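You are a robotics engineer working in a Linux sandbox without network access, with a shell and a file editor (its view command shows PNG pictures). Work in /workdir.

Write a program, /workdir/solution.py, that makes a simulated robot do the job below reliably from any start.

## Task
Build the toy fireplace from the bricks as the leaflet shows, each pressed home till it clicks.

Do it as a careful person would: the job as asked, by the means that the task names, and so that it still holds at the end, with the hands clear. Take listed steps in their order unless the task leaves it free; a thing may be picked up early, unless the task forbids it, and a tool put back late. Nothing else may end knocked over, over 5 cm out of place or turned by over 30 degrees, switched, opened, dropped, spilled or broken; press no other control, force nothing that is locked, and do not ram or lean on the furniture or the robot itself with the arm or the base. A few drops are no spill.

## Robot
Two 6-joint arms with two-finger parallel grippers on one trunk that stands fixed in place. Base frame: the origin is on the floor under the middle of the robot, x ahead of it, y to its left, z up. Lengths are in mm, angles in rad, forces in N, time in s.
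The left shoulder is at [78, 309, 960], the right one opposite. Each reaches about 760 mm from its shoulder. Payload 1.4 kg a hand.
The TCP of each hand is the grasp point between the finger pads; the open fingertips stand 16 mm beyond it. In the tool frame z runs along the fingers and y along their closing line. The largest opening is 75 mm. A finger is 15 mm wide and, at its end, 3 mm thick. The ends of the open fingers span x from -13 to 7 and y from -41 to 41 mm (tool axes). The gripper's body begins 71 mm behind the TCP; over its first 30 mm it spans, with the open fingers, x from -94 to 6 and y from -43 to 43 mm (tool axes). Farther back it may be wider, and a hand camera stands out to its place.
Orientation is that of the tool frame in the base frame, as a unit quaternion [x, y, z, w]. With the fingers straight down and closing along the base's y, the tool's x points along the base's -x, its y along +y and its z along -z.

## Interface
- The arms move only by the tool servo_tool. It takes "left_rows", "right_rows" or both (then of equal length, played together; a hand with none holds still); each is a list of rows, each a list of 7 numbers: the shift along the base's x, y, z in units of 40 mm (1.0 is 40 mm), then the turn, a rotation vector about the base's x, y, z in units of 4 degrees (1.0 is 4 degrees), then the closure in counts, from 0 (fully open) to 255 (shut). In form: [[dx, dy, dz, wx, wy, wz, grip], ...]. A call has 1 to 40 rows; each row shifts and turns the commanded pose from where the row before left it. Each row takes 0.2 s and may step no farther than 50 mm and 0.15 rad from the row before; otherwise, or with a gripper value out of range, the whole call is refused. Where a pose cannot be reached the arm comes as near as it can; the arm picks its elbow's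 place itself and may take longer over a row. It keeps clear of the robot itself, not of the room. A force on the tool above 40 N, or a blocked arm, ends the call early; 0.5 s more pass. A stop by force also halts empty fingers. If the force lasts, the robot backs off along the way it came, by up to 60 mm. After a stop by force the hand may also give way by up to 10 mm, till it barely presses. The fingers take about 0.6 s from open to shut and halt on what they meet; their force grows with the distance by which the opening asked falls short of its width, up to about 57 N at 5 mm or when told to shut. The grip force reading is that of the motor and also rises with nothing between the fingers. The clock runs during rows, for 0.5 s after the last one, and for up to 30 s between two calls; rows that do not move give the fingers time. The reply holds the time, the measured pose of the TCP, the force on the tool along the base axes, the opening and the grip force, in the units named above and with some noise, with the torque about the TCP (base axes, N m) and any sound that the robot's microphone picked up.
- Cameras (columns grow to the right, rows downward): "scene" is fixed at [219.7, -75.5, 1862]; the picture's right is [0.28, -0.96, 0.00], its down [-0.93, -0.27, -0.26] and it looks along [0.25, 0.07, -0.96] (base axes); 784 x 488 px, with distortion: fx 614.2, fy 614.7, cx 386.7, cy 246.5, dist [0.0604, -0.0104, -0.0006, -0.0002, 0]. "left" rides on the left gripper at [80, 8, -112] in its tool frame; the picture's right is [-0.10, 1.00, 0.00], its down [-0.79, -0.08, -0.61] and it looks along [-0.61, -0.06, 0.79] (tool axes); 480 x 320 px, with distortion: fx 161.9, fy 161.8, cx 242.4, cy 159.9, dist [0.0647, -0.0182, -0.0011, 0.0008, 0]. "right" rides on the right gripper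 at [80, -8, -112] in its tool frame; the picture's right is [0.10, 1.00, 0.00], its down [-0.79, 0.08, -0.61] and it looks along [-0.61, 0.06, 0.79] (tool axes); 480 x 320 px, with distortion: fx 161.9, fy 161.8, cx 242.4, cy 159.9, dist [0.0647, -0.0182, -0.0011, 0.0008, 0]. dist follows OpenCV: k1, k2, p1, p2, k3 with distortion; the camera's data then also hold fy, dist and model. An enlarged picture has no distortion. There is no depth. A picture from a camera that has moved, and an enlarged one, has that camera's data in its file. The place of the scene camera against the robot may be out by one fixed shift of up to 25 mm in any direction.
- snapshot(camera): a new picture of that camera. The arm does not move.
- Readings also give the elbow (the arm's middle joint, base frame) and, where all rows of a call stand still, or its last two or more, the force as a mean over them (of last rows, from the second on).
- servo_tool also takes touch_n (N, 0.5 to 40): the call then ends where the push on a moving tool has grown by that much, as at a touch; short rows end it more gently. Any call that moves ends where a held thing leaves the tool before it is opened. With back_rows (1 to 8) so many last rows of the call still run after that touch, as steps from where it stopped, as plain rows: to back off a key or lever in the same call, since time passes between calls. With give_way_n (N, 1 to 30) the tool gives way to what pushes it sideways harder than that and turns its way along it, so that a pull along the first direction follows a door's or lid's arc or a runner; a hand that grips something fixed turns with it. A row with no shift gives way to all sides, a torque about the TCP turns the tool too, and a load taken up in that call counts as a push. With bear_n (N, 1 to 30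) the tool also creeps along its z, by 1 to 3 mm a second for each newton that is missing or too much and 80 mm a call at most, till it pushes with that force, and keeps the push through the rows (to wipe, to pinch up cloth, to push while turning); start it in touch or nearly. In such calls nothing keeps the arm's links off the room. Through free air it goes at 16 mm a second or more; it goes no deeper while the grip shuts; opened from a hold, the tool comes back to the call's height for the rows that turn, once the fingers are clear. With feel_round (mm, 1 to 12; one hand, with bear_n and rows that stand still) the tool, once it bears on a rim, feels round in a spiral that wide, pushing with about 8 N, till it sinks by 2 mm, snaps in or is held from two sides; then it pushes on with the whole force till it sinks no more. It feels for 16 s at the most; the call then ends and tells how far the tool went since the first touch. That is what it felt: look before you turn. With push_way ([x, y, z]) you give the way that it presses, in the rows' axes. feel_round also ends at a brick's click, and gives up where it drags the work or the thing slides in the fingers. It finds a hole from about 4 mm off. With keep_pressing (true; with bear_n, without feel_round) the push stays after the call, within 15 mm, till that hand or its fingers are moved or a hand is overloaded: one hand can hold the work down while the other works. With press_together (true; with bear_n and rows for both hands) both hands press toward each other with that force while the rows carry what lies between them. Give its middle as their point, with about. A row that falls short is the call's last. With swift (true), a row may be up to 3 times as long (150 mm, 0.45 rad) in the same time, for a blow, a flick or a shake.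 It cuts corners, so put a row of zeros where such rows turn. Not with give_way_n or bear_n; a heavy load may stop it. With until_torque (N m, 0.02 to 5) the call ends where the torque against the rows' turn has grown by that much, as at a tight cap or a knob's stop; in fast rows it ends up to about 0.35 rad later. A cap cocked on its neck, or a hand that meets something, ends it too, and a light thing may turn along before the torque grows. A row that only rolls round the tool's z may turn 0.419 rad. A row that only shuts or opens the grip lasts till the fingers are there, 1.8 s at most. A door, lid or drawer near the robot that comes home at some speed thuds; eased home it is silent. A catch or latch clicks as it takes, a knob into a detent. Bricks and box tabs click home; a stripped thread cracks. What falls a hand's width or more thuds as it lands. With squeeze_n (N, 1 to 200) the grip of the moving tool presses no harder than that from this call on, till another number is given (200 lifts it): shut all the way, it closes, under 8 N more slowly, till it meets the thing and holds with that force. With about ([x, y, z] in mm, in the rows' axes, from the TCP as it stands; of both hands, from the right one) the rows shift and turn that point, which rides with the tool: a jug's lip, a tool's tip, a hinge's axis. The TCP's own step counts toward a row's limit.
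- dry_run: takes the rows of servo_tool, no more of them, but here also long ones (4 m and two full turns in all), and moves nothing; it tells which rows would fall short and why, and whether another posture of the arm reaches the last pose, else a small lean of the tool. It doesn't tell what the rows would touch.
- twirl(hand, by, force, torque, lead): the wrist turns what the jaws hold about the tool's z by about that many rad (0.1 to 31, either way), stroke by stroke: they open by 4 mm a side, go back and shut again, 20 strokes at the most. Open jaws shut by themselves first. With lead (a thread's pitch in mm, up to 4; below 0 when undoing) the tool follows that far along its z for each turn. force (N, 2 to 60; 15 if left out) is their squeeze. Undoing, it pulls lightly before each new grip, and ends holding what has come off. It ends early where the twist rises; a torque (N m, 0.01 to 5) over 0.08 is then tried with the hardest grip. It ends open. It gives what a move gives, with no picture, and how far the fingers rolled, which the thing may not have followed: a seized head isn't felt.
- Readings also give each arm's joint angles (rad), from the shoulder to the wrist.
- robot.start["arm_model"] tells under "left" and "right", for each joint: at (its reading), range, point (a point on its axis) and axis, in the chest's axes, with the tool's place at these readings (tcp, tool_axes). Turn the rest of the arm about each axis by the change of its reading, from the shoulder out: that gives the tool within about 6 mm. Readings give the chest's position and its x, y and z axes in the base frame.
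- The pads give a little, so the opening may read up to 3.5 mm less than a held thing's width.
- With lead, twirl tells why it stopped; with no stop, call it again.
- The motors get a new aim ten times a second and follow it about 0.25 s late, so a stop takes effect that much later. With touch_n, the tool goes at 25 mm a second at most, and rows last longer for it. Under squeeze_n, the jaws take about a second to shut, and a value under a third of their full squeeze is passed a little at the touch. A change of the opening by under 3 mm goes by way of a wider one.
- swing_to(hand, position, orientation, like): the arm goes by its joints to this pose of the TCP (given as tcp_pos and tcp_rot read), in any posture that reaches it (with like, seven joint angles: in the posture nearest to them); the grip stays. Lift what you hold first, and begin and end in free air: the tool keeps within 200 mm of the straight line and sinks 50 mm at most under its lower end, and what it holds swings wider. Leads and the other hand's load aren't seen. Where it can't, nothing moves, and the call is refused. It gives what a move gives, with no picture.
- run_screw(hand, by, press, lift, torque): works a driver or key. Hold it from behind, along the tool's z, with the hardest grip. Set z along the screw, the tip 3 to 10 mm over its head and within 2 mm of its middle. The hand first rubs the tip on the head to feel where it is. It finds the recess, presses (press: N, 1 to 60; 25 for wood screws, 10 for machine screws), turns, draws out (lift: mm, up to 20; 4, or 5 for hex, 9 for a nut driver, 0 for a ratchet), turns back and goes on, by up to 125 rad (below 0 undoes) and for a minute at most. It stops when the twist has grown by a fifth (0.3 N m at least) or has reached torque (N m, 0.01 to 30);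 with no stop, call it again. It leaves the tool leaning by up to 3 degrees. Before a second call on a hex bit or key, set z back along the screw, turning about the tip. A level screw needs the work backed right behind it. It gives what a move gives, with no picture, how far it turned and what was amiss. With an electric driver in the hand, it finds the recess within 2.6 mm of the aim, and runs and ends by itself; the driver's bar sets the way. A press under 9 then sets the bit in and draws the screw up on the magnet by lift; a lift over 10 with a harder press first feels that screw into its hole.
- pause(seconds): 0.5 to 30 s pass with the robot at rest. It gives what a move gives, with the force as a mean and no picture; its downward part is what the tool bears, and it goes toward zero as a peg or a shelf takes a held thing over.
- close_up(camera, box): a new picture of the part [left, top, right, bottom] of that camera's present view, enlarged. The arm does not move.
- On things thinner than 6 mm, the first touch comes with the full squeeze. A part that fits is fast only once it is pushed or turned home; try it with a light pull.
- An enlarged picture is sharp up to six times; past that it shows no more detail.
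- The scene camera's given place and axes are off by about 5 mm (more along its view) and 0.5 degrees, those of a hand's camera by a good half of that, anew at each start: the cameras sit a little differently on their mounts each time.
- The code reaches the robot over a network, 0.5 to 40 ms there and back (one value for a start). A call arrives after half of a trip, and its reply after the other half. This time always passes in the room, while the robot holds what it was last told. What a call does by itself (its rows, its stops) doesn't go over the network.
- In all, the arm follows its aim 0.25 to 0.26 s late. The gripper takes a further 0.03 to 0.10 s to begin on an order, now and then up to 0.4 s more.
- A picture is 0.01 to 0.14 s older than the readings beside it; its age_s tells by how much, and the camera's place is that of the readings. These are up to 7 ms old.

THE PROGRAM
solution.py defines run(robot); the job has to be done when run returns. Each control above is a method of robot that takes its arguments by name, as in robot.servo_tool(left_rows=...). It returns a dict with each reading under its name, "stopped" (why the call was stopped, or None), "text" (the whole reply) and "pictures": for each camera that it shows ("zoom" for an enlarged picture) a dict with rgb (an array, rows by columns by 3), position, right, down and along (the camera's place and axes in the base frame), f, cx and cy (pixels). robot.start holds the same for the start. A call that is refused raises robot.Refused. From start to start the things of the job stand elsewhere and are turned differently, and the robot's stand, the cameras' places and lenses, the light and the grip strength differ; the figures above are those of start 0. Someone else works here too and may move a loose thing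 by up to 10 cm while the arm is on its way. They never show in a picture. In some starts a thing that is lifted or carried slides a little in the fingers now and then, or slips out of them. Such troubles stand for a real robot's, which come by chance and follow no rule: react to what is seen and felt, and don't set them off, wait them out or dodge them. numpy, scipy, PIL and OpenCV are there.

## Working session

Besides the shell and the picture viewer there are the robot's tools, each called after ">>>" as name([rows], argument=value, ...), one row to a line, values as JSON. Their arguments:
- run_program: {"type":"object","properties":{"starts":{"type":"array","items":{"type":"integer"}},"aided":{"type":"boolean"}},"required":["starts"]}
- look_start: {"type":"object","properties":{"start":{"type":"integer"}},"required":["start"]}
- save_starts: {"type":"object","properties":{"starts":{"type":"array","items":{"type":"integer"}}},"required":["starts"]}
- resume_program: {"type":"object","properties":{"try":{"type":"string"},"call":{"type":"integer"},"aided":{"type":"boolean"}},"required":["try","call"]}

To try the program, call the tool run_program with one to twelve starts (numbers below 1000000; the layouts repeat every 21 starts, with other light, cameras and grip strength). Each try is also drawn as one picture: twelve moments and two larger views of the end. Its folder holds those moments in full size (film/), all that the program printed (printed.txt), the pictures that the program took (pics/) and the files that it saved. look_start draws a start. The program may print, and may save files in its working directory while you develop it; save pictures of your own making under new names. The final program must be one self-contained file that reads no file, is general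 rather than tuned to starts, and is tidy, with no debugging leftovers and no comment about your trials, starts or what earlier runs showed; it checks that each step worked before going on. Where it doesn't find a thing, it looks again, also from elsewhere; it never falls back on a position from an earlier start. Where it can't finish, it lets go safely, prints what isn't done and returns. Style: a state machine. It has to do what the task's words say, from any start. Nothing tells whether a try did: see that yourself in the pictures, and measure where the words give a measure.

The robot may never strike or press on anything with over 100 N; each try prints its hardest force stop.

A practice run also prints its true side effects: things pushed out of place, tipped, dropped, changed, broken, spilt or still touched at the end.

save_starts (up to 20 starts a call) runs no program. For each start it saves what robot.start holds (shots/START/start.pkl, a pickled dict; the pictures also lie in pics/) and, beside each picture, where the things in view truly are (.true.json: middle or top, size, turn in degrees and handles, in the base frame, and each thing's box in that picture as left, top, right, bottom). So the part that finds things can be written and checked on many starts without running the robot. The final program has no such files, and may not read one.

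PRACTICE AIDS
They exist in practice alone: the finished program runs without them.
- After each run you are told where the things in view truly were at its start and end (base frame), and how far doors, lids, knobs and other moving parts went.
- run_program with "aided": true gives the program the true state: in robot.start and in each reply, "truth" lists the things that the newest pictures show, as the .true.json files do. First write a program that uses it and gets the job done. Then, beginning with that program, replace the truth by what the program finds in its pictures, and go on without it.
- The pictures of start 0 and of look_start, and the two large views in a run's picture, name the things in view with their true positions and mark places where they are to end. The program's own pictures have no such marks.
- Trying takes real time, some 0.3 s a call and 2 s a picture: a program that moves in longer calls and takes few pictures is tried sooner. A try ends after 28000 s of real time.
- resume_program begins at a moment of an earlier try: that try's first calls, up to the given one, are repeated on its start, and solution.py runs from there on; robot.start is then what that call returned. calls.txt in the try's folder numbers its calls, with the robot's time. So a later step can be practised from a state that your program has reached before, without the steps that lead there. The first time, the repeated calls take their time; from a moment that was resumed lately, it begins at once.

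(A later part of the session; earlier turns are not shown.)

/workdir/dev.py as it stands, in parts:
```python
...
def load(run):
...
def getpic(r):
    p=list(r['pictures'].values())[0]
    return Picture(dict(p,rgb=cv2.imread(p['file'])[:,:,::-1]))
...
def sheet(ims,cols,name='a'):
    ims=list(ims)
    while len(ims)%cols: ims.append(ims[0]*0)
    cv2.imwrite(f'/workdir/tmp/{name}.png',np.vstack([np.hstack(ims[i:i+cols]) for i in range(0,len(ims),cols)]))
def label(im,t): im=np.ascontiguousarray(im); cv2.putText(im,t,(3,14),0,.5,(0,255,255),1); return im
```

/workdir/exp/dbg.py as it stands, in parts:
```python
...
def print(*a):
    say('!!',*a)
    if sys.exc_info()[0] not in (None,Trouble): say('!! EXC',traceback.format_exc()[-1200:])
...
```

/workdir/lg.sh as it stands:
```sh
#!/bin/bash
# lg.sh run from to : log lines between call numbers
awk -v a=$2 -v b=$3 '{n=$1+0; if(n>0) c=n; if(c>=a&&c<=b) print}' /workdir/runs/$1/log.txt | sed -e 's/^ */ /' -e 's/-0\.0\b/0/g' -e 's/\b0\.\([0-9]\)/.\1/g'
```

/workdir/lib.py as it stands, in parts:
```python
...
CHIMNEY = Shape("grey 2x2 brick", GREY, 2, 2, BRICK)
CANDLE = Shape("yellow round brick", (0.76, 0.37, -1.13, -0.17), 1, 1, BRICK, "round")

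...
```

View /workdir/tmp/a.png

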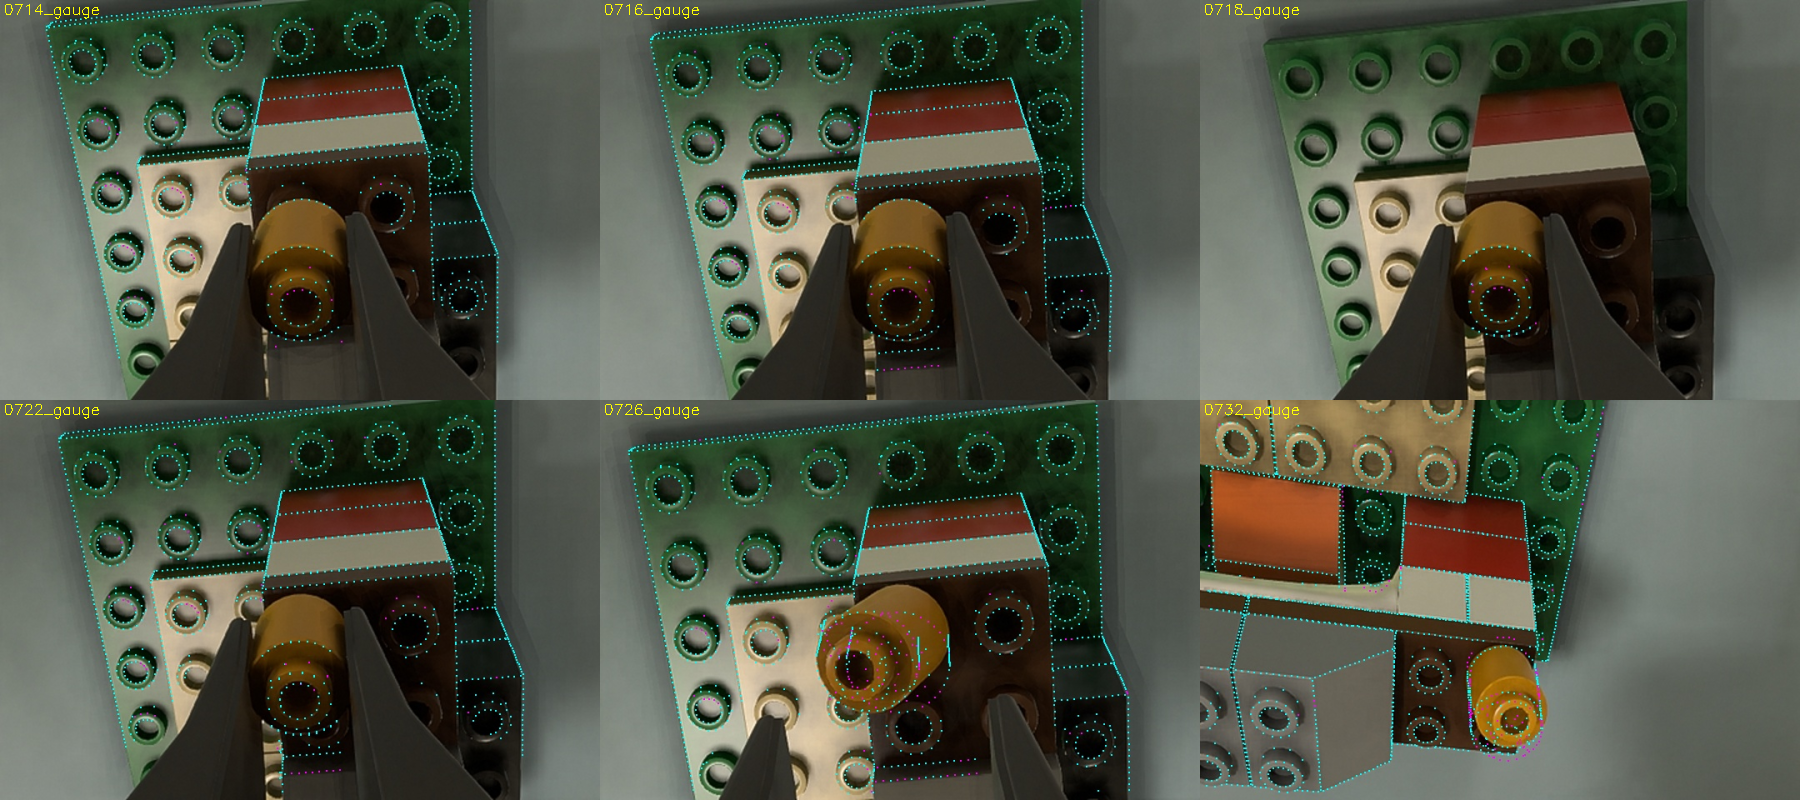

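```bash
cd /workdir && for r in runs/01[5-8]_start*; do echo "# $r"; awk '/^=====/{p=(/yellow/ && /GOAL/)} p' $r/log.txt | grep '=====\|gauge\|nudge\|push\|rock\|play\|!!\|hand' | sed -e 's/^ */ /' -e 's/-0\.0\b/0/g' -e 's/\b0\.\([0-9]\)/.\1/g' -e 's/ \[[0-9]*\.[0-9] -*[0-9]*\.[0-9] 7[0-9.]*\].*//' -e 's/nudge \[[^]]*\]/nudge/' -e 's/gauge//' -e 's/yellow round brick//'; done | awk '/^#/{h=$0;next} {if(h){print h;h=""} print}' | cut -c1-100 | head -230
```

```text
# runs/015_start3
 ===== 16  right spin 0 tilt 0 [-1.5 .0 7.5] [438 -1 105] GOAL
 726 hand [.78] [-.2 .1 -.3 0 .2 -.5] w 14.3
 729  [.80 .75] [.19 .45 11.51] [-.4 0 -.1] F 1
 731  [.80 .75] [.21 .56 6.41] [-.3 .1 -.2] F 0
 733  [.78 .74] [1.41 .29 2.74] [.4 -.2 .1] F 4
 734 nudge .30
 735  [.79 .70 .71] [1.68 .11 .00] [-.1 -.4 -.3] F 3
 736 push ['click']
 740  [.76 .48 .82] [-.18 .48 -.09] [.1 -.3 .2] F -2
 ===== 17  right spin 0 tilt 0 [-1.5 .0 7.5] [445 -314 -0] GOAL
 750 hand [.63] [.4 .2 .1 .1 .6 -4.7] w 14.4
 754  [.78 .68 .69] [1.25 -.53 12.06] [-.4 0 .1] F 1
 756  [.78 .67 .69] [.89 -.35 6.56] [-.6 .3 .0] F 1
 758  [.77 .65 .66] [1.41 1.15 -.36] [.5 -.5 .1] F 0
 759 push []
 760  [.77 .65 .66] [1.57 1.42 -2.88] [.6 -.8 .2] F 2
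 play 761 right ['heard: click, pop, click, pop, click, pop']
 761 rock ['click', 'pop', 'click', 'pop', 'click', 'pop']
 762  [.78 .65 .67] [1.80 1.63 -3.30] [.6 -.6 .3] F 5
 766  [.78 .85 .85] [-.18 -.28 -.09] [-.2 .1 0] F -2
# runs/015_start6
 ===== 17  right spin 0 tilt 0 [-1.5 .0 7.5] [463 10 135] GOAL
 658 hand [.86] [-.2 .1 -.3 .3 -.6 -.3] w 14.2
 661  [.84 .88] [-1.13 -.90 11.11] [-.4 .0 -.5] F 2
 663  [.84 .86] [-.52 -.12 7.50] [-.1 -.2 -.1] F 1
 665  [.83 .88] [-2.20 1.15 3.35] [.4 .2 -.2] F 4
 666 nudge .30
 667  [.83 .88] [-.75 -.09 1.55] [.1 .1 -.3] F 2
 668 push ['click']
 672  [.87 .88 .90] [-.39 .10 -1.33] [.6 -.7 0] F -1
 ===== 18  right spin 0 tilt 0 [-1.5 .0 7.5] [480 -19 132] GOAL
 710 hand [.84] [1.1 .2 -.2 .2 -.8 9.3] w 14.1
 714  [.85 .86] [-.65 .16 11.18] [.1 .1 -.1] F 0
 716  [.84 .87] [-.57 .03 7.42] [.1 .1 -.2] F 2
 718  [.85 .89] [-.50 -.05 3.31] [.1 .0 -.2] F 6
 719 nudge .30
 720  [.84 .90] [-.43 -.00 3.32] [-.3 -.1 -.1] F 6
 721 push []
 722  [.84 .87] [-.46 -.05 3.29] [-.4 .2 .0] F 12
 723 nudge .37
 724  [.84 .89] [-.35 .06 3.32] [.2 .1 -.6] F 7
 725 push []
 726  [.84 .87] [-.37 -.03 3.34] [-.6 .3 .2] F 10
 727 nudge .44
 728  [.84 .89] [-.38 .07 3.31] [-.1 .1 -.5] F 8
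 729 push []
 730  [.84 .87] [-.39 -.01 3.29] [-.4 .4 .2] F 12
 731 nudge .51
 732  [.84 .88] [-.32 .06 3.25] [-.1 0 -.4] F 8
 733 push []
 734  [.84 .87] [-.36 .02 3.28] [-.8 .1 .0] F 12
 735 nudge .58
 736  [.84 .89] [-.14 .05 3.22] [-.4 -.3 -.3] F 8
 737 push []
 738  [.84 .87] [-.19 .05 3.23] [-.5 .1 -.1] F 10
 741  [.83 .88] [-1.18 .08 3.81] [-.3 .1 -.1] F 0
 743  [.84 .86] [-1.24 .09 3.36] [.0 0 -.2] F 4
 744 nudge .30
 745  [.84 .88] [-.51 .06 3.22] [0 0 -.4] F 6
 746 push []
 747  [.84 .89] [-.57 -.01 3.31] [-.2 .4 .1] F 10
 748 nudge .37
 749  [.85 .90] [-.38 .08 3.23] [-.1 .0 -.3] F 7
 750 push []
 751  [.84 .86] [-.42 .05 3.28] [-.2 .4 .0] F 10
 752 nudge .44
 753  [.84 .87] [.62 -.10 -.79] [.0 -1.1 .1] F 3
 757  [.86 .60 .92] [-.15 -.00 -.58] [.1 .4 -.1] F -2
 !! The fireplace is built.
# runs/015_start8
 ===== 17  left spin 0 tilt 0 [-1.5 .0 7.5] [265 293 0] GOAL
 795 hand [.84] [.3 -.1 -.3 -.1 -.3 .2] w 14.1
 799  [.79 .82] [-.20 .69 10.66] [.3 .2 -.3] F 0
 801  [.79 .82] [.28 -.15 7.73] [-.2 -.2 .1] F -0
 803  [.80 .86] [.68 2.08 2.79] [.3 -.1 .1] F 1
 804 nudge .30
 805  [.79 .80] [-.42 .70 .96] [.4 .3 -.3] F 4
 806 push ['click']
 810  [.77 .86 .87] [.04 -.29 -.14] [-.6 -.2 .1] F -1
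 ===== 18  left spin 0 tilt 0 [-1.5 .0 7.5] [373 367 0] GOAL
 828 hand [.87] [-.5 -.1 .2 -.1 -.3 -.5] w 14.5
 832  [.79 .91] [1.08 .83 11.95] [.2 -.2 -.2] F 1
 834  [.79 .91] [.30 .55 7.39] [.2 -.2 -.3] F -0
 836  [.79 .91] [-.11 -.21 .63] [-.1 -.1 -.1] F 3
 837 push ['click']
 841  [.81 .86 .86] [.30 .33 .56] [.3 -.6 0] F -1
 !! The fireplace is built.
# runs/016_start12
 ===== 16  right spin 0 tilt 0 [-1.5 .0 7.5] [483 -65 90] GOAL
 1006 hand [.81] [-.2 .1 -.5 .1 -.2 -.4] w 14.3
 1010  [.86 .75] [-1.21 .26 10.22] [.0 -.1 .1] F 0
 1012  [.84 .77] [-1.72 -.39 7.27] [0 .2 .0] F -0
 1014  [.84 .77] [.09 -.32 6.92] [.0 .3 .1] F -0
 1016  [.85 .79] [1.05 .62 3.26] [-.2 0 .2] F 6
 1017 nudge .30
 1018  [.85 .77] [.45 .08 .98] [.2 -.1 -.1] F 1
 1019 push 16 ['click']
 1023  [.83 .81 .87] [-.88 -.14 1.30] [-.2 .0 -.1] F -1
 1025  [.81 .87 .88] [-.89 -.30 1.43] [-.3 .2 -.1] F -0
 1027  [.81 .88 .90] [-.79 -.24 1.84] [-.3 .5 -.1] F -0
 1030  [.80 .86 .90] [-.67 -.20 1.40] [-.1 .4 .2] F 3
 1031 push 16 []
 1032  [.80 .89 .91] [-.73 -.23 1.48] [-.2 .5 .2] F 8
 1033 rock 16 []
 1034  [.80 .90 .90] [-.76 -.24 1.47] [-.2 .5 .2] F 10
 1037  [.81 .81 .85] [-.66 -.21 .92] [-.1 -.2 -.1] F -2
 ===== 17  right spin 0 tilt 0 [-1.5 .0 7.5] [504 -58 132] GOAL
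 1072 hand [.82] [.9 .1 -1.3 -.1 -.5 5.5] w 14.4
 1076  [.79 .81] [-1.38 -.09 12.54] [.1 .1 -.2] F 1
 1078  [.80 .80] [-1.43 -.04 6.10] [.0 .1 -.2] F -0
 1080  [.79 .81] [-1.68 .91 5.13] [.1 .0 -.2] F 0
 1082  [.80 .79] [-.05 -1.43 8.01] [-.4 -.3 .1] F -0
 1084  [.80 .78] [-.72 -.04 1.82] [.3 .3 .2] F 1
 1085 push 17 ['click']
 1089  [.79 .47 .89] [.78 -.05 .99] [0 -.2 -.1] F -1
 1091  [.79 .88 .94] [.86 .02 1.05] [.1 -.2 .2] F 1
 1093  [.80 .86 .94] [.78 -.02 1.10] [.1 .3 .1] F 0
 1096  [.79 .93 .94] [.85 -.02 1.84] [0 -.3 .2] F 4
 1097 push 17 []
 1098  [.79 .94 .94] [.82 -.02 1.76] [.1 -.5 .2] F 5
 1099 rock 17 []
 1100  [.78 .94 .94] [.86 -.01 1.82] [.1 -.5 .1] F 8
 1103  [.79 .58 .93] [.63 -.03 .74] [.0 -.2 -.1] F -1
# runs/016_start16
 ===== 16  right spin 0 tilt -20 [-1.5 .0 9.9] [547 -9 150] GOAL
 play 829 right ['right hand out of reach, approached as far as the arm can: row 3 (row 3: joint 6 a
 !! PICK: the right arm fell short
 ===== 16  right spin 0 tilt 20 [-1.5 .0 9.9] [548 -10 31] GOAL
 847 hand [.77] [.2 .2 .9 .1 .2 13.8] w 14.5
 850  [.82 .83] [-1.09 .63 11.07] [.3 -.4 -.2] F 2
 852  [.82 .83] [-1.20 .31 6.66] [.1 -.1 -.1] F 1
 854  [.81 .82] [-.57 -.25 3.19] [-.1 -.2 -.2] F 2
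 855 nudge .30
 856  [.81 .84] [-.36 -.10 3.13] [.2 .0 -.4] F 4
 857 push 16 []
 858  [.82 .84] [-.31 -.12 3.15] [-.1 .2 .1] F 8
 859 nudge .37
 860  [.82 .83] [.10 -.11 3.16] [.1 -.3 -.4] F 5
 861 push 16 []
 862  [.81 .84] [.10 -.13 3.17] [.0 .2 .3] F 10
 863 nudge .44
 864  [.82 .78] [-1.44 .15 1.23] [.8 .3 .3] F 1
 865 push 17 ['click']
 869  [.77 .76 .78] [-2.09 .18 -2.40] [-.1 .2 .2] F 0
 871  [.83 .41 .84] [.44 -.16 1.19] [0 1.1 -.1] F 1
 873  [.82 .69 .89] [.88 -.22 .35] [-.3 -.9 -.1] F 0
 876  [.81 .84 .93] [-.16 .09 -.79] [.5 -.3 -.2] F 2
 879  [.82 .91 .92] [.18 .02 -.49] [.2 -.5 -.1] F 0
 ===== 17  right spin 0 tilt 0 [-1.5 .0 7.5] [460 -20 105] GOAL
 937 hand [.79] [.8 .1 0 -.5 .0 5.9] w 14.2
 941  [.84 .86] [-.80 .10 12.22] [.2 -.3 .0] F 0
 943  [.83 .83] [-.88 .24 8.12] [.2 -.3 0] F 1
 945  [.83 .80] [-.78 -.29 3.09] [.1 -.3 .0] F 4
 946 nudge .30
 947  [.83 .81] [-.42 -.34 3.10] [-.2 .0 -.2] F 4
 948 push 17 []
 949  [.82 .83] [-.43 -.37 3.12] [-.5 .4 .3] F 8
 950 nudge .37
 951  [.83 .80] [-.06 -.24 3.10] [.1 0 -.1] F 5
 952 push 17 []
 953  [.82 .82] [-.06 -.27 3.07] [-.5 .3 .1] F 10
 954 nudge .44
 955  [.83 .83] [.62 .10 -.82] [.7 -.5 -1.2] F 2
 956 push 18 ['click']
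 960  [.84 .87 .89] [-.20 -.16 -.44] [-.4 .3 .1] F -1
# runs/017_start15
 ===== 16  right spin 0 tilt 0 [-1.5 .0 7.5] [440 40 150] GOAL
 660 hand [.83] [-.6 .1 -1.0 .1 -.3 -.1] w 14.0
 664  [.83 .87] [1.14 1.34 9.52] [.2 -.3 .0] F -0
 666  [.83 .88] [.10 1.08 7.11] [.2 -.2 .0] F -1
 668  [.84 .91] [1.52 1.59 3.08] [0 -.1 0] F 4
 669 nudge .36
 670  [.84 .84] [-.08 .48 1.49] [.2 .5 -.8] F 1
 671 push 17 ['click']
 675  [.83 .85 .87] [.03 -.63 .77] [-.4 .0 .0] F -1
 ===== 18  left spin 0 tilt 0 [-1.5 .0 7.5] [489 241 -0] GOAL
 709 hand [.79] [.2 -.1 1.3 .1 -.1 .0] w 14.5
 713  [.82 .79] [1.39 .49 11.04] [-.2 -.1 0] F -0
 715  [.81 .80] [1.20 .81 6.74] [-.1 -.1 -.1] F 0
 717  [.81 .85] [1.71 -.12 5.37] [-.2 -.2 -.2] F -1
 719  [.81 .82] [1.34 -.15 5.63] [-.3 -.2 -.2] F -1
 721  [.82 .78] [2.71 -3.01 2.89] [-.5 -.5 -.2] F 3
 722 nudge .36
 723  [.81 .81] [.92 -.26 1.73] [-.4 -.3 .1] F -0
 724 push 19 ['click']
 728  [.84 .26 .90] [.39 .01 -1.44] [.2 .7 0] F -1
 !! The fireplace is built.
# runs/017_start7
 ===== 16  left spin 0 tilt 0 [-1.5 .0 7.5] [366 101 -0] GOAL
 748 hand [.77] [1.0 -.1 .7 -.1 -.3 .1] w 14.7
 751  [.81 .82] [-.30 .37 11.92] [.1 .3 .1] F -0
 753  [.80 .84] [-.17 -.16 6.75] [.0 .2 .1] F 0
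 755  [.79 .81] [.10 -1.58 3.24] [-.2 -.2 -.3] F 4
 756 nudge .36
 757  [.80 .77] [-.68 -.18 .89] [.2 -.2 .5] F 2
 758 push 17 ['click']
 762  [.81 .83 .86] [-.92 -.21 -2.07] [.7 -.2 .0] F -1
 ===== 17  left spin 0 tilt 0 [-1.5 .0 7.5] [458 385 -0] GOAL
 772 hand [.79] [.3 -.1 1.0 .1 -.5 .2] w 14.6
 775  [.85 .83] [.01 1.58 11.63] [.5 .6 -.2] F 2
 777  [.84 .82] [-.06 .48 6.26] [.2 .3 0] F 0
 779  [.85 .80] [-.82 -.46 3.69] [-.2 .2 .1] F 4
 780 nudge .36
 781  [.84 .81] [-.20 -.13 .77] [-.2 .0 .1] F 1
 782 push 18 ['click']
 786  [.84 .45 .91] [.67 .05 1.05] [.2 -.4 -1.3] F -1
# runs/018_start0
 ===== 17  right spin 0 tilt 0 [-1.5 .0 7.5] [504 -60 135] GOAL
 724 hand [.75] [1.9 .3 -2.2 0 .9 -.2] w 14.5
 728  [.81 .76] [.21 -.70 11.77] [0 .3 .1] F 0
 730  [.81 .79] [-.38 .01 6.58] [0 .1 -.1] F 1
 732  [.81 .77] [.60 2.25 .65] [.4 -.2 -.2] F 1
 play 733 right ['heard: click, pop, click']
 733 push 18 ['click']
 737  [.80 .56 .92] [-.14 -.42 .18] [.7 -.2 -.1] F -3
 ===== 18  right spin 0 tilt 0 [-1.5 .0 7.5] [500 -59 135] GOAL
 767 hand [.79] [1.2 .2 2.7 .1 -.4 .1] w 14.6
 771  [.82 .82] [.13 .44 12.19] [.1 .5 -.4] F 2
 773  [.83 .83] [-.39 -.60 6.66] [-.2 .5 .1] F 1
 775  [.83 .85] [.65 -.24 2.87] [-.1 -.1 .1] F 2
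 776 nudge .3
 777  [.83 .85] [.20 .66 1.48] [.4 .5 -.1] F 1
 778 push 19 ['click']
 play 781 right ['heard: pop']
 783   False [-.1 .2 0] F -1
 !! CHECK: the base plate is not where it was
 798  [.86 .40 .82] [1.30 -.00 1.69] [.0 2.3 .1] F 2
 800  [.86 .70 .85] [.90 -.02 .03] [.0 .3 .1] F 2
 802  [.86 .84 .86] [.52 -.11 -.99] [-.4 0 .0] F 2
```

```bash
cd /workdir && ./lg.sh 018_start0 756 812 | cut -c1-170; ./lg.sh 018_start2 752 800 | cut -c1-170; ./py - <<'EOF'
import sys; sys.path.insert(0,'/workdir')
from dev import *
st,L=pickle.load(open('/workdir/runs/018_start0/log.pkl','rb'))
for i in range(776,784):
    n,k,r=L[i]
    print(i+1,n,len(k.get('right_rows',[])),r.get('right_tcp_pos'),r.get('right_width'),r.get('right_contact_force'),r.get('heard'),[ (t.get('middle'),t.get('turn_deg',t.get('turn'))) for t in r.get('truth',[]) if 'green' in str(t.get('name'))])
EOF
```

```text
 756 sight [.78] [1.7 -.7 28.6 -.1 -1.0 -.2] z -.2
 756 SET_DOWN -> CHOOSE
 756 CHOOSE -> PICK
 ===== 18 yellow round brick right spin 0 tilt 0 [-1.5 .0 7.5] [500 -59 135] GOAL
 759 sight [.76] [-3.7 -1.2 35.6 -.1 .0 -.4] z -2.4
 761 sight [.76] [-2.0 .4 19.4 -.1 0 -.1] z -1.6
 763 sight [.74] [-.9 -.1 -1.0 0 0 -.1] z -.8
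 765 PICK -> CARRY
 767 hand [.79] [1.2 .2 2.7 .1 -.4 .1] w 14.6
 768 model [.83] [463.6 -183.1 739.2] -169.2
 771 gauge [.82 .82] [.13 .44 12.19] [.1 .5 -.4] F 2 [463.7 -181.8 738.9] -169.0 H [1.1 .2 2.8 .2 -.3 .1]
 771 CARRY -> SEAT
 773 gauge [.83 .83] [-.39 -.60 6.66] [-.2 .5 .1] F 1 [463.7 -182.1 738.8] -169.0 H [1.0 .2 2.8 .2 -.3 .1]
 775 gauge [.83 .85] [.65 -.24 2.87] [-.1 -.1 .1] F 2 [463.8 -182.6 738.8] -169.0 H [1.0 .2 2.9 .2 -.3 .1]
 776 nudge [-.26 .19 .00] .3
 777 gauge [.83 .85] [.20 .66 1.48] [.4 .5 -.1] F 1 [465.3 -181.8 738.6] -168.2 H [1.0 .2 2.9 .2 -.3 .1]
 778 push 19 ['click']
 play 781 right ['heard: pop']
 781 SEAT -> CHECK
 783 model [.40] [465.3 -181.8 738.6] -168.2
 783 gauge  False [-.1 .2 0] F -1 [465.3 -181.8 738.6] -168.2
 783 CHECK -> None
 !! CHECK: the base plate is not where it was
 785 RECOVER -> FIND_PLATE
 796 FIND_PLATE -> PRESS
 798 gauge [.86 .40 .82] [1.30 -.00 1.69] [.0 2.3 .1] F 2 [473.5 -192.0 738.5] -177.3
 800 gauge [.86 .70 .85] [.90 -.02 .03] [.0 .3 .1] F 2 [473.4 -191.7 738.7] -177.3
 802 gauge [.86 .84 .86] [.52 -.11 -.99] [-.4 0 .0] F 2 [473.2 -191.5 738.6] -177.2
 805 gauge [.86 .83 .83] [.37 -.11 1.03] [-.1 -.1 .1] F 7 [473.6 -191.7 738.1] -177.3
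 807 PRESS -> CHECK
 808 gauge [.85 .84 .88] [.40 -.10 .22] [-.2 -.1 -.1] F -2 [472.3 -191.1 739.3] -177.1
 808 CHECK -> CHOOSE
 808 CHOOSE -> INSPECT
 810 model [.80] [473.2 -190.6 739.2] -177.2
 812 model [.85] [473.4 -190.1 739.6] -177.2
 812 INSPECT -> WITHDRAW
 !! The fireplace is built.
 752 PICK -> SET_DOWN
 754 hand [.79] [-1.3 -.1 1.7 -.1 -.9 .2] w 14.1
 758 sight [.74] [.5 1.2 28.7 .2 1.0 -.3] z -.9
 758 SET_DOWN -> CHOOSE
 758 CHOOSE -> PICK
 ===== 16 yellow round brick right spin 0 tilt 0 [-1.5 .0 7.5] [481 -40 -60] GOAL
 761 sight [.86] [2.7 1.4 35.5 -.1 -.1 .2] z -.8
 763 sight [.82] [.3 -.4 18.5 -.2 -.1 .2] z -.8
 765 sight [.83] [-1.4 .2 -1.6 .2 -.2 -.1] z -.4
 767 sight [.82] [-1.5 -1.7 -1.9 0 -.2 -.2] z .3
 769 sight [.82] [-1.3 2.3 1.6 .4 -.2 -.3] z -.3
 771 PICK -> CARRY
 773 hand [.50] [1.3 -2.3 -1.6 -.4 .2 .3] w 14.2
 773 CARRY -> None
 !! CARRY: the yellow round brick does not sit right in the fingers
 774 RECOVER -> SET_DOWN
 776 hand [.45] [1.3 -2.3 -1.6 -.4 .2 .3] w 14.2
 780 sight [.82] [-2.7 -.5 32.8 .4 -.3 -.5] z -.3
 780 SET_DOWN -> CHOOSE
 780 CHOOSE -> PICK
 ===== 16 yellow round brick right spin 0 tilt 0 [-1.5 .0 7.5] [482 -39 -60] GOAL
 782 sight [.83] [-1.9 -.8 34.8 .0 -.2 -.1] z -.9
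 784 sight [.81] [.7 -1.2 19.6 .1 .0 -.3] z -1.0
 786 sight [.83] [1.1 .8 .4 .1 .1 -.1] z -.5
 788 PICK -> CARRY
 790 hand [.86] [-1.1 0 -.6 -.2 0 .1] w 14.4
 791 model [.89] [511.7 -175.0 739.9] -92.3
 794 gauge [.88 .89] [.52 .17 13.02] [.1 .1 0] F -0 [511.2 -173.9 739.4] -92.2 H [-1.1 .0 -.7 -.2 0 .1]
 794 CARRY -> SEAT
 796 gauge [.88 .87] [.66 -.17 7.75] [.1 .1 -.1] F 1 [511.3 -173.6 739.3] -92.1 H [-1.0 .0 -.8 -.1 .0 .1]
 798 gauge [.88 .87] [1.71 -.02 3.37] [-.1 -.3 -.2] F 6 [511.2 -174.3 739.2] -92.1 H [-1.0 .0 -.8 -.1 .0 .1]
 799 nudge [-.32 .00 .00] .3
 800 gauge [.88 .86] [.35 .08 .67] [-.4 -.1 .2] F 1 [510.9 -175.4 739.1] -92.1 H [-1.0 .0 -.7 -.1 .0 .1]
777 close_up 0 None None None None [(None, None)]
778 servo_tool 13 [408.3, -205.0, 824.2] 14.6 [1.3, -0.1, 3.2] click [(None, None)]
779 servo_tool 3 [409.0, -204.8, 824.7] 14.6 [2.2, -0.2, -1.1] None [(None, None)]
780 servo_tool 3 [408.2, -203.4, 824.6] 24.7 [-2.3, -0.5, 0.5] None [(None, None)]
781 servo_tool 9 [409.2, -203.4, 890.5] 24.7 [0.1, -0.7, -0.7] pop [(None, None)]
782 close_up 0 None None None None [(None, None)]
783 close_up 0 None None None None [(None, None)]
784 servo_tool 3 [409.3, -203.4, 890.6] 24.7 [-0.1, -0.5, -1.2] None [(None, None)]
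```

```bash
cd /workdir && cat > pics.py <<'EOF'
import sys; sys.path.insert(0,'/workdir')
from dev import *
st,L=load(sys.argv[1])
sheet([label(cv2.resize(getpic(L[int(n)-1][2]).rgb[:,:,::-1],(600,400)),n) for n in sys.argv[2:]],3)
EOF
./py pics.py 018_start0 768 771 775 777 782 783; ./py - <<'EOF'
import sys; sys.path.insert(0,'/workdir')
from dev import *
st,L=pickle.load(open('/workdir/runs/018_start0/log.pkl','rb'))
for i in (776,781):
    for t in L[i][2]['truth']: print(i+1,{k:v for k,v in t.items() if 'box' not in k})
EOF
```

```text
777 {'name': 'green base plate', 'centre': [461.0, -186.0, 745.0], 'size': [160.0, 96.0, 11.0], 'yaw': 11.0, 'tilt': 0, 'foot_top_z': [740.0, 751.0]}
777 {'name': 'black one-by-four brick', 'centre': [469.0, -225.0, 777.0], 'size': [64.0, 16.0, 23.0], 'yaw': 11.0, 'tilt': 1, 'foot_top_z': [766.0, 789.0]}
777 {'name': 'black one-by-four brick', 'centre': [469.0, -225.0, 758.0], 'size': [64.0, 16.0, 23.0], 'yaw': 11.0, 'tilt': 0, 'foot_top_z': [746.0, 770.0]}
777 {'name': 'orange two-by-two sloped brick', 'centre': [464.0, -202.0, 758.0], 'size': [32.0, 32.0, 23.0], 'yaw': 101.0, 'tilt': 0, 'foot_top_z': [746.0, 770.0]}
777 {'name': 'beige two-by-three building plate', 'centre': [482.0, -166.0, 752.0], 'size': [48.0, 32.0, 11.0], 'yaw': 11.0, 'tilt': 0, 'foot_top_z': [746.0, 757.0]}
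777 {'name': 'beige two-by-three building plate', 'centre': [435.0, -175.0, 752.0], 'size': [48.0, 32.0, 11.0], 'yaw': 11.0, 'tilt': 0, 'foot_top_z': [746.0, 757.0]}
777 {'name': 'red two-by-two brick', 'centre': [512.0, -192.0, 758.0], 'size': [32.0, 32.0, 23.0], 'yaw': -169.0, 'tilt': 0, 'foot_top_z': [746.0, 770.0]}
777 {'name': 'red two-by-two brick', 'centre': [512.0, -192.0, 777.0], 'size': [32.0, 32.0, 23.0], 'yaw': -79.0, 'tilt': 0, 'foot_top_z': [766.0, 789.0]}
777 {'name': 'red two-by-two brick', 'centre': [417.0, -211.0, 777.0], 'size': [32.0, 32.0, 23.0], 'yaw': 11.0, 'tilt': 0, 'foot_top_z': [766.0, 789.0]}
777 {'name': 'red two-by-two brick', 'centre': [417.0, -211.0, 758.0], 'size': [32.0, 32.0, 23.0], 'yaw': 101.0, 'tilt': 0, 'foot_top_z': [746.0, 770.0]}
777 {'name': 'white two-by-six arch brick', 'centre': [465.0, -202.0, 796.0], 'size': [96.0, 32.0, 23.0], 'yaw': -169.0, 'tilt': 0, 'foot_top_z': [785.0, 808.0]}
777 {'name': 'white one-by-two brick', 'centre': [410.0, -213.0, 796.0], 'size': [32.0, 16.0, 23.0], 'yaw': 101.0, 'tilt': 0, 'foot_top_z': [785.0, 808.0]}
777 {'name': 'white one-by-two brick', 'centre': [519.0, -191.0, 796.0], 'size': [32.0, 16.0, 23.0], 'yaw': -79.0, 'tilt': 0, 'foot_top_z': [785.0, 808.0]}
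777 {'name': 'brown two-by-four building plate', 'centre': [496.0, -195.0, 809.0], 'size': [64.0, 32.0, 11.0], 'yaw': -169.0, 'tilt': 0, 'foot_top_z': [804.0, 815.0]}
777 {'name': 'brown two-by-four building plate', 'centre': [433.0, -208.0, 809.0], 'size': [64.0, 32.0, 11.0], 'yaw': -169.0, 'tilt': 0, 'foot_top_z': [804.0, 815.0]}
777 {'name': 'grey two-by-two sloped brick', 'centre': [449.0, -205.0, 822.0], 'size': [32.0, 32.0, 23.0], 'yaw': -169.0, 'tilt': 0, 'foot_top_z': [810.0, 834.0]}
782 {'name': 'green base plate', 'centre': [469.0, -196.0, 745.0], 'size': [160.0, 96.0, 11.0], 'yaw': 2.0, 'tilt': 0, 'foot_top_z': [740.0, 751.0]}
782 {'name': 'black one-by-four brick', 'centre': [470.0, -236.0, 777.0], 'size': [64.0, 16.0, 23.0], 'yaw': 2.0, 'tilt': 1, 'foot_top_z': [766.0, 789.0]}
782 {'name': 'black one-by-four brick', 'centre': [470.0, -236.0, 758.0], 'size': [64.0, 16.0, 23.0], 'yaw': 2.0, 'tilt': 0, 'foot_top_z': [746.0, 770.0]}
782 {'name': 'orange two-by-two sloped brick', 'centre': [469.0, -212.0, 758.0], 'size': [32.0, 32.0, 23.0], 'yaw': 92.0, 'tilt': 0, 'foot_top_z': [746.0, 770.0]}
782 {'name': 'beige two-by-three building plate', 'centre': [492.0, -179.0, 752.0], 'size': [48.0, 32.0, 11.0], 'yaw': 2.0, 'tilt': 0, 'foot_top_z': [746.0, 757.0]}
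782 {'name': 'beige two-by-three building plate', 'centre': [444.0, -181.0, 752.0], 'size': [48.0, 32.0, 11.0], 'yaw': 2.0, 'tilt': 0, 'foot_top_z': [746.0, 757.0]}
782 {'name': 'red two-by-two brick', 'centre': [517.0, -210.0, 758.0], 'size': [32.0, 32.0, 23.0], 'yaw': -177.0, 'tilt': 0, 'foot_top_z': [746.0, 770.0]}
782 {'name': 'red two-by-two brick', 'centre': [517.0, -210.0, 777.0], 'size': [32.0, 32.0, 23.0], 'yaw': -88.0, 'tilt': 0, 'foot_top_z': [766.0, 789.0]}
782 {'name': 'red two-by-two brick', 'centre': [421.0, -214.0, 777.0], 'size': [32.0, 32.0, 23.0], 'yaw': 2.0, 'tilt': 0, 'foot_top_z': [766.0, 789.0]}
782 {'name': 'red two-by-two brick', 'centre': [421.0, -214.0, 758.0], 'size': [32.0, 32.0, 23.0], 'yaw': 92.0, 'tilt': 0, 'foot_top_z': [746.0, 770.0]}
782 {'name': 'white two-by-six arch brick', 'centre': [469.0, -212.0, 796.0], 'size': [96.0, 32.0, 23.0], 'yaw': -178.0, 'tilt': 0, 'foot_top_z': [785.0, 808.0]}
782 {'name': 'white one-by-two brick', 'centre': [413.0, -215.0, 796.0], 'size': [32.0, 16.0, 23.0], 'yaw': 92.0, 'tilt': 0, 'foot_top_z': [785.0, 808.0]}
782 {'name': 'white one-by-two brick', 'centre': [525.0, -210.0, 796.0], 'size': [32.0, 16.0, 23.0], 'yaw': -88.0, 'tilt': 0, 'foot_top_z': [785.0, 808.0]}
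782 {'name': 'brown two-by-four building plate', 'centre': [501.0, -211.0, 809.0], 'size': [64.0, 32.0, 11.0], 'yaw': -178.0, 'tilt': 0, 'foot_top_z': [804.0, 815.0]}
782 {'name': 'brown two-by-four building plate', 'centre': [437.0, -214.0, 809.0], 'size': [64.0, 32.0, 11.0], 'yaw': -178.0, 'tilt': 0, 'foot_top_z': [804.0, 815.0]}
782 {'name': 'grey two-by-two sloped brick', 'centre': [453.0, -213.0, 822.0], 'size': [32.0, 32.0, 23.0], 'yaw': -178.0, 'tilt': 0, 'foot_top_z': [810.0, 834.0]}
```

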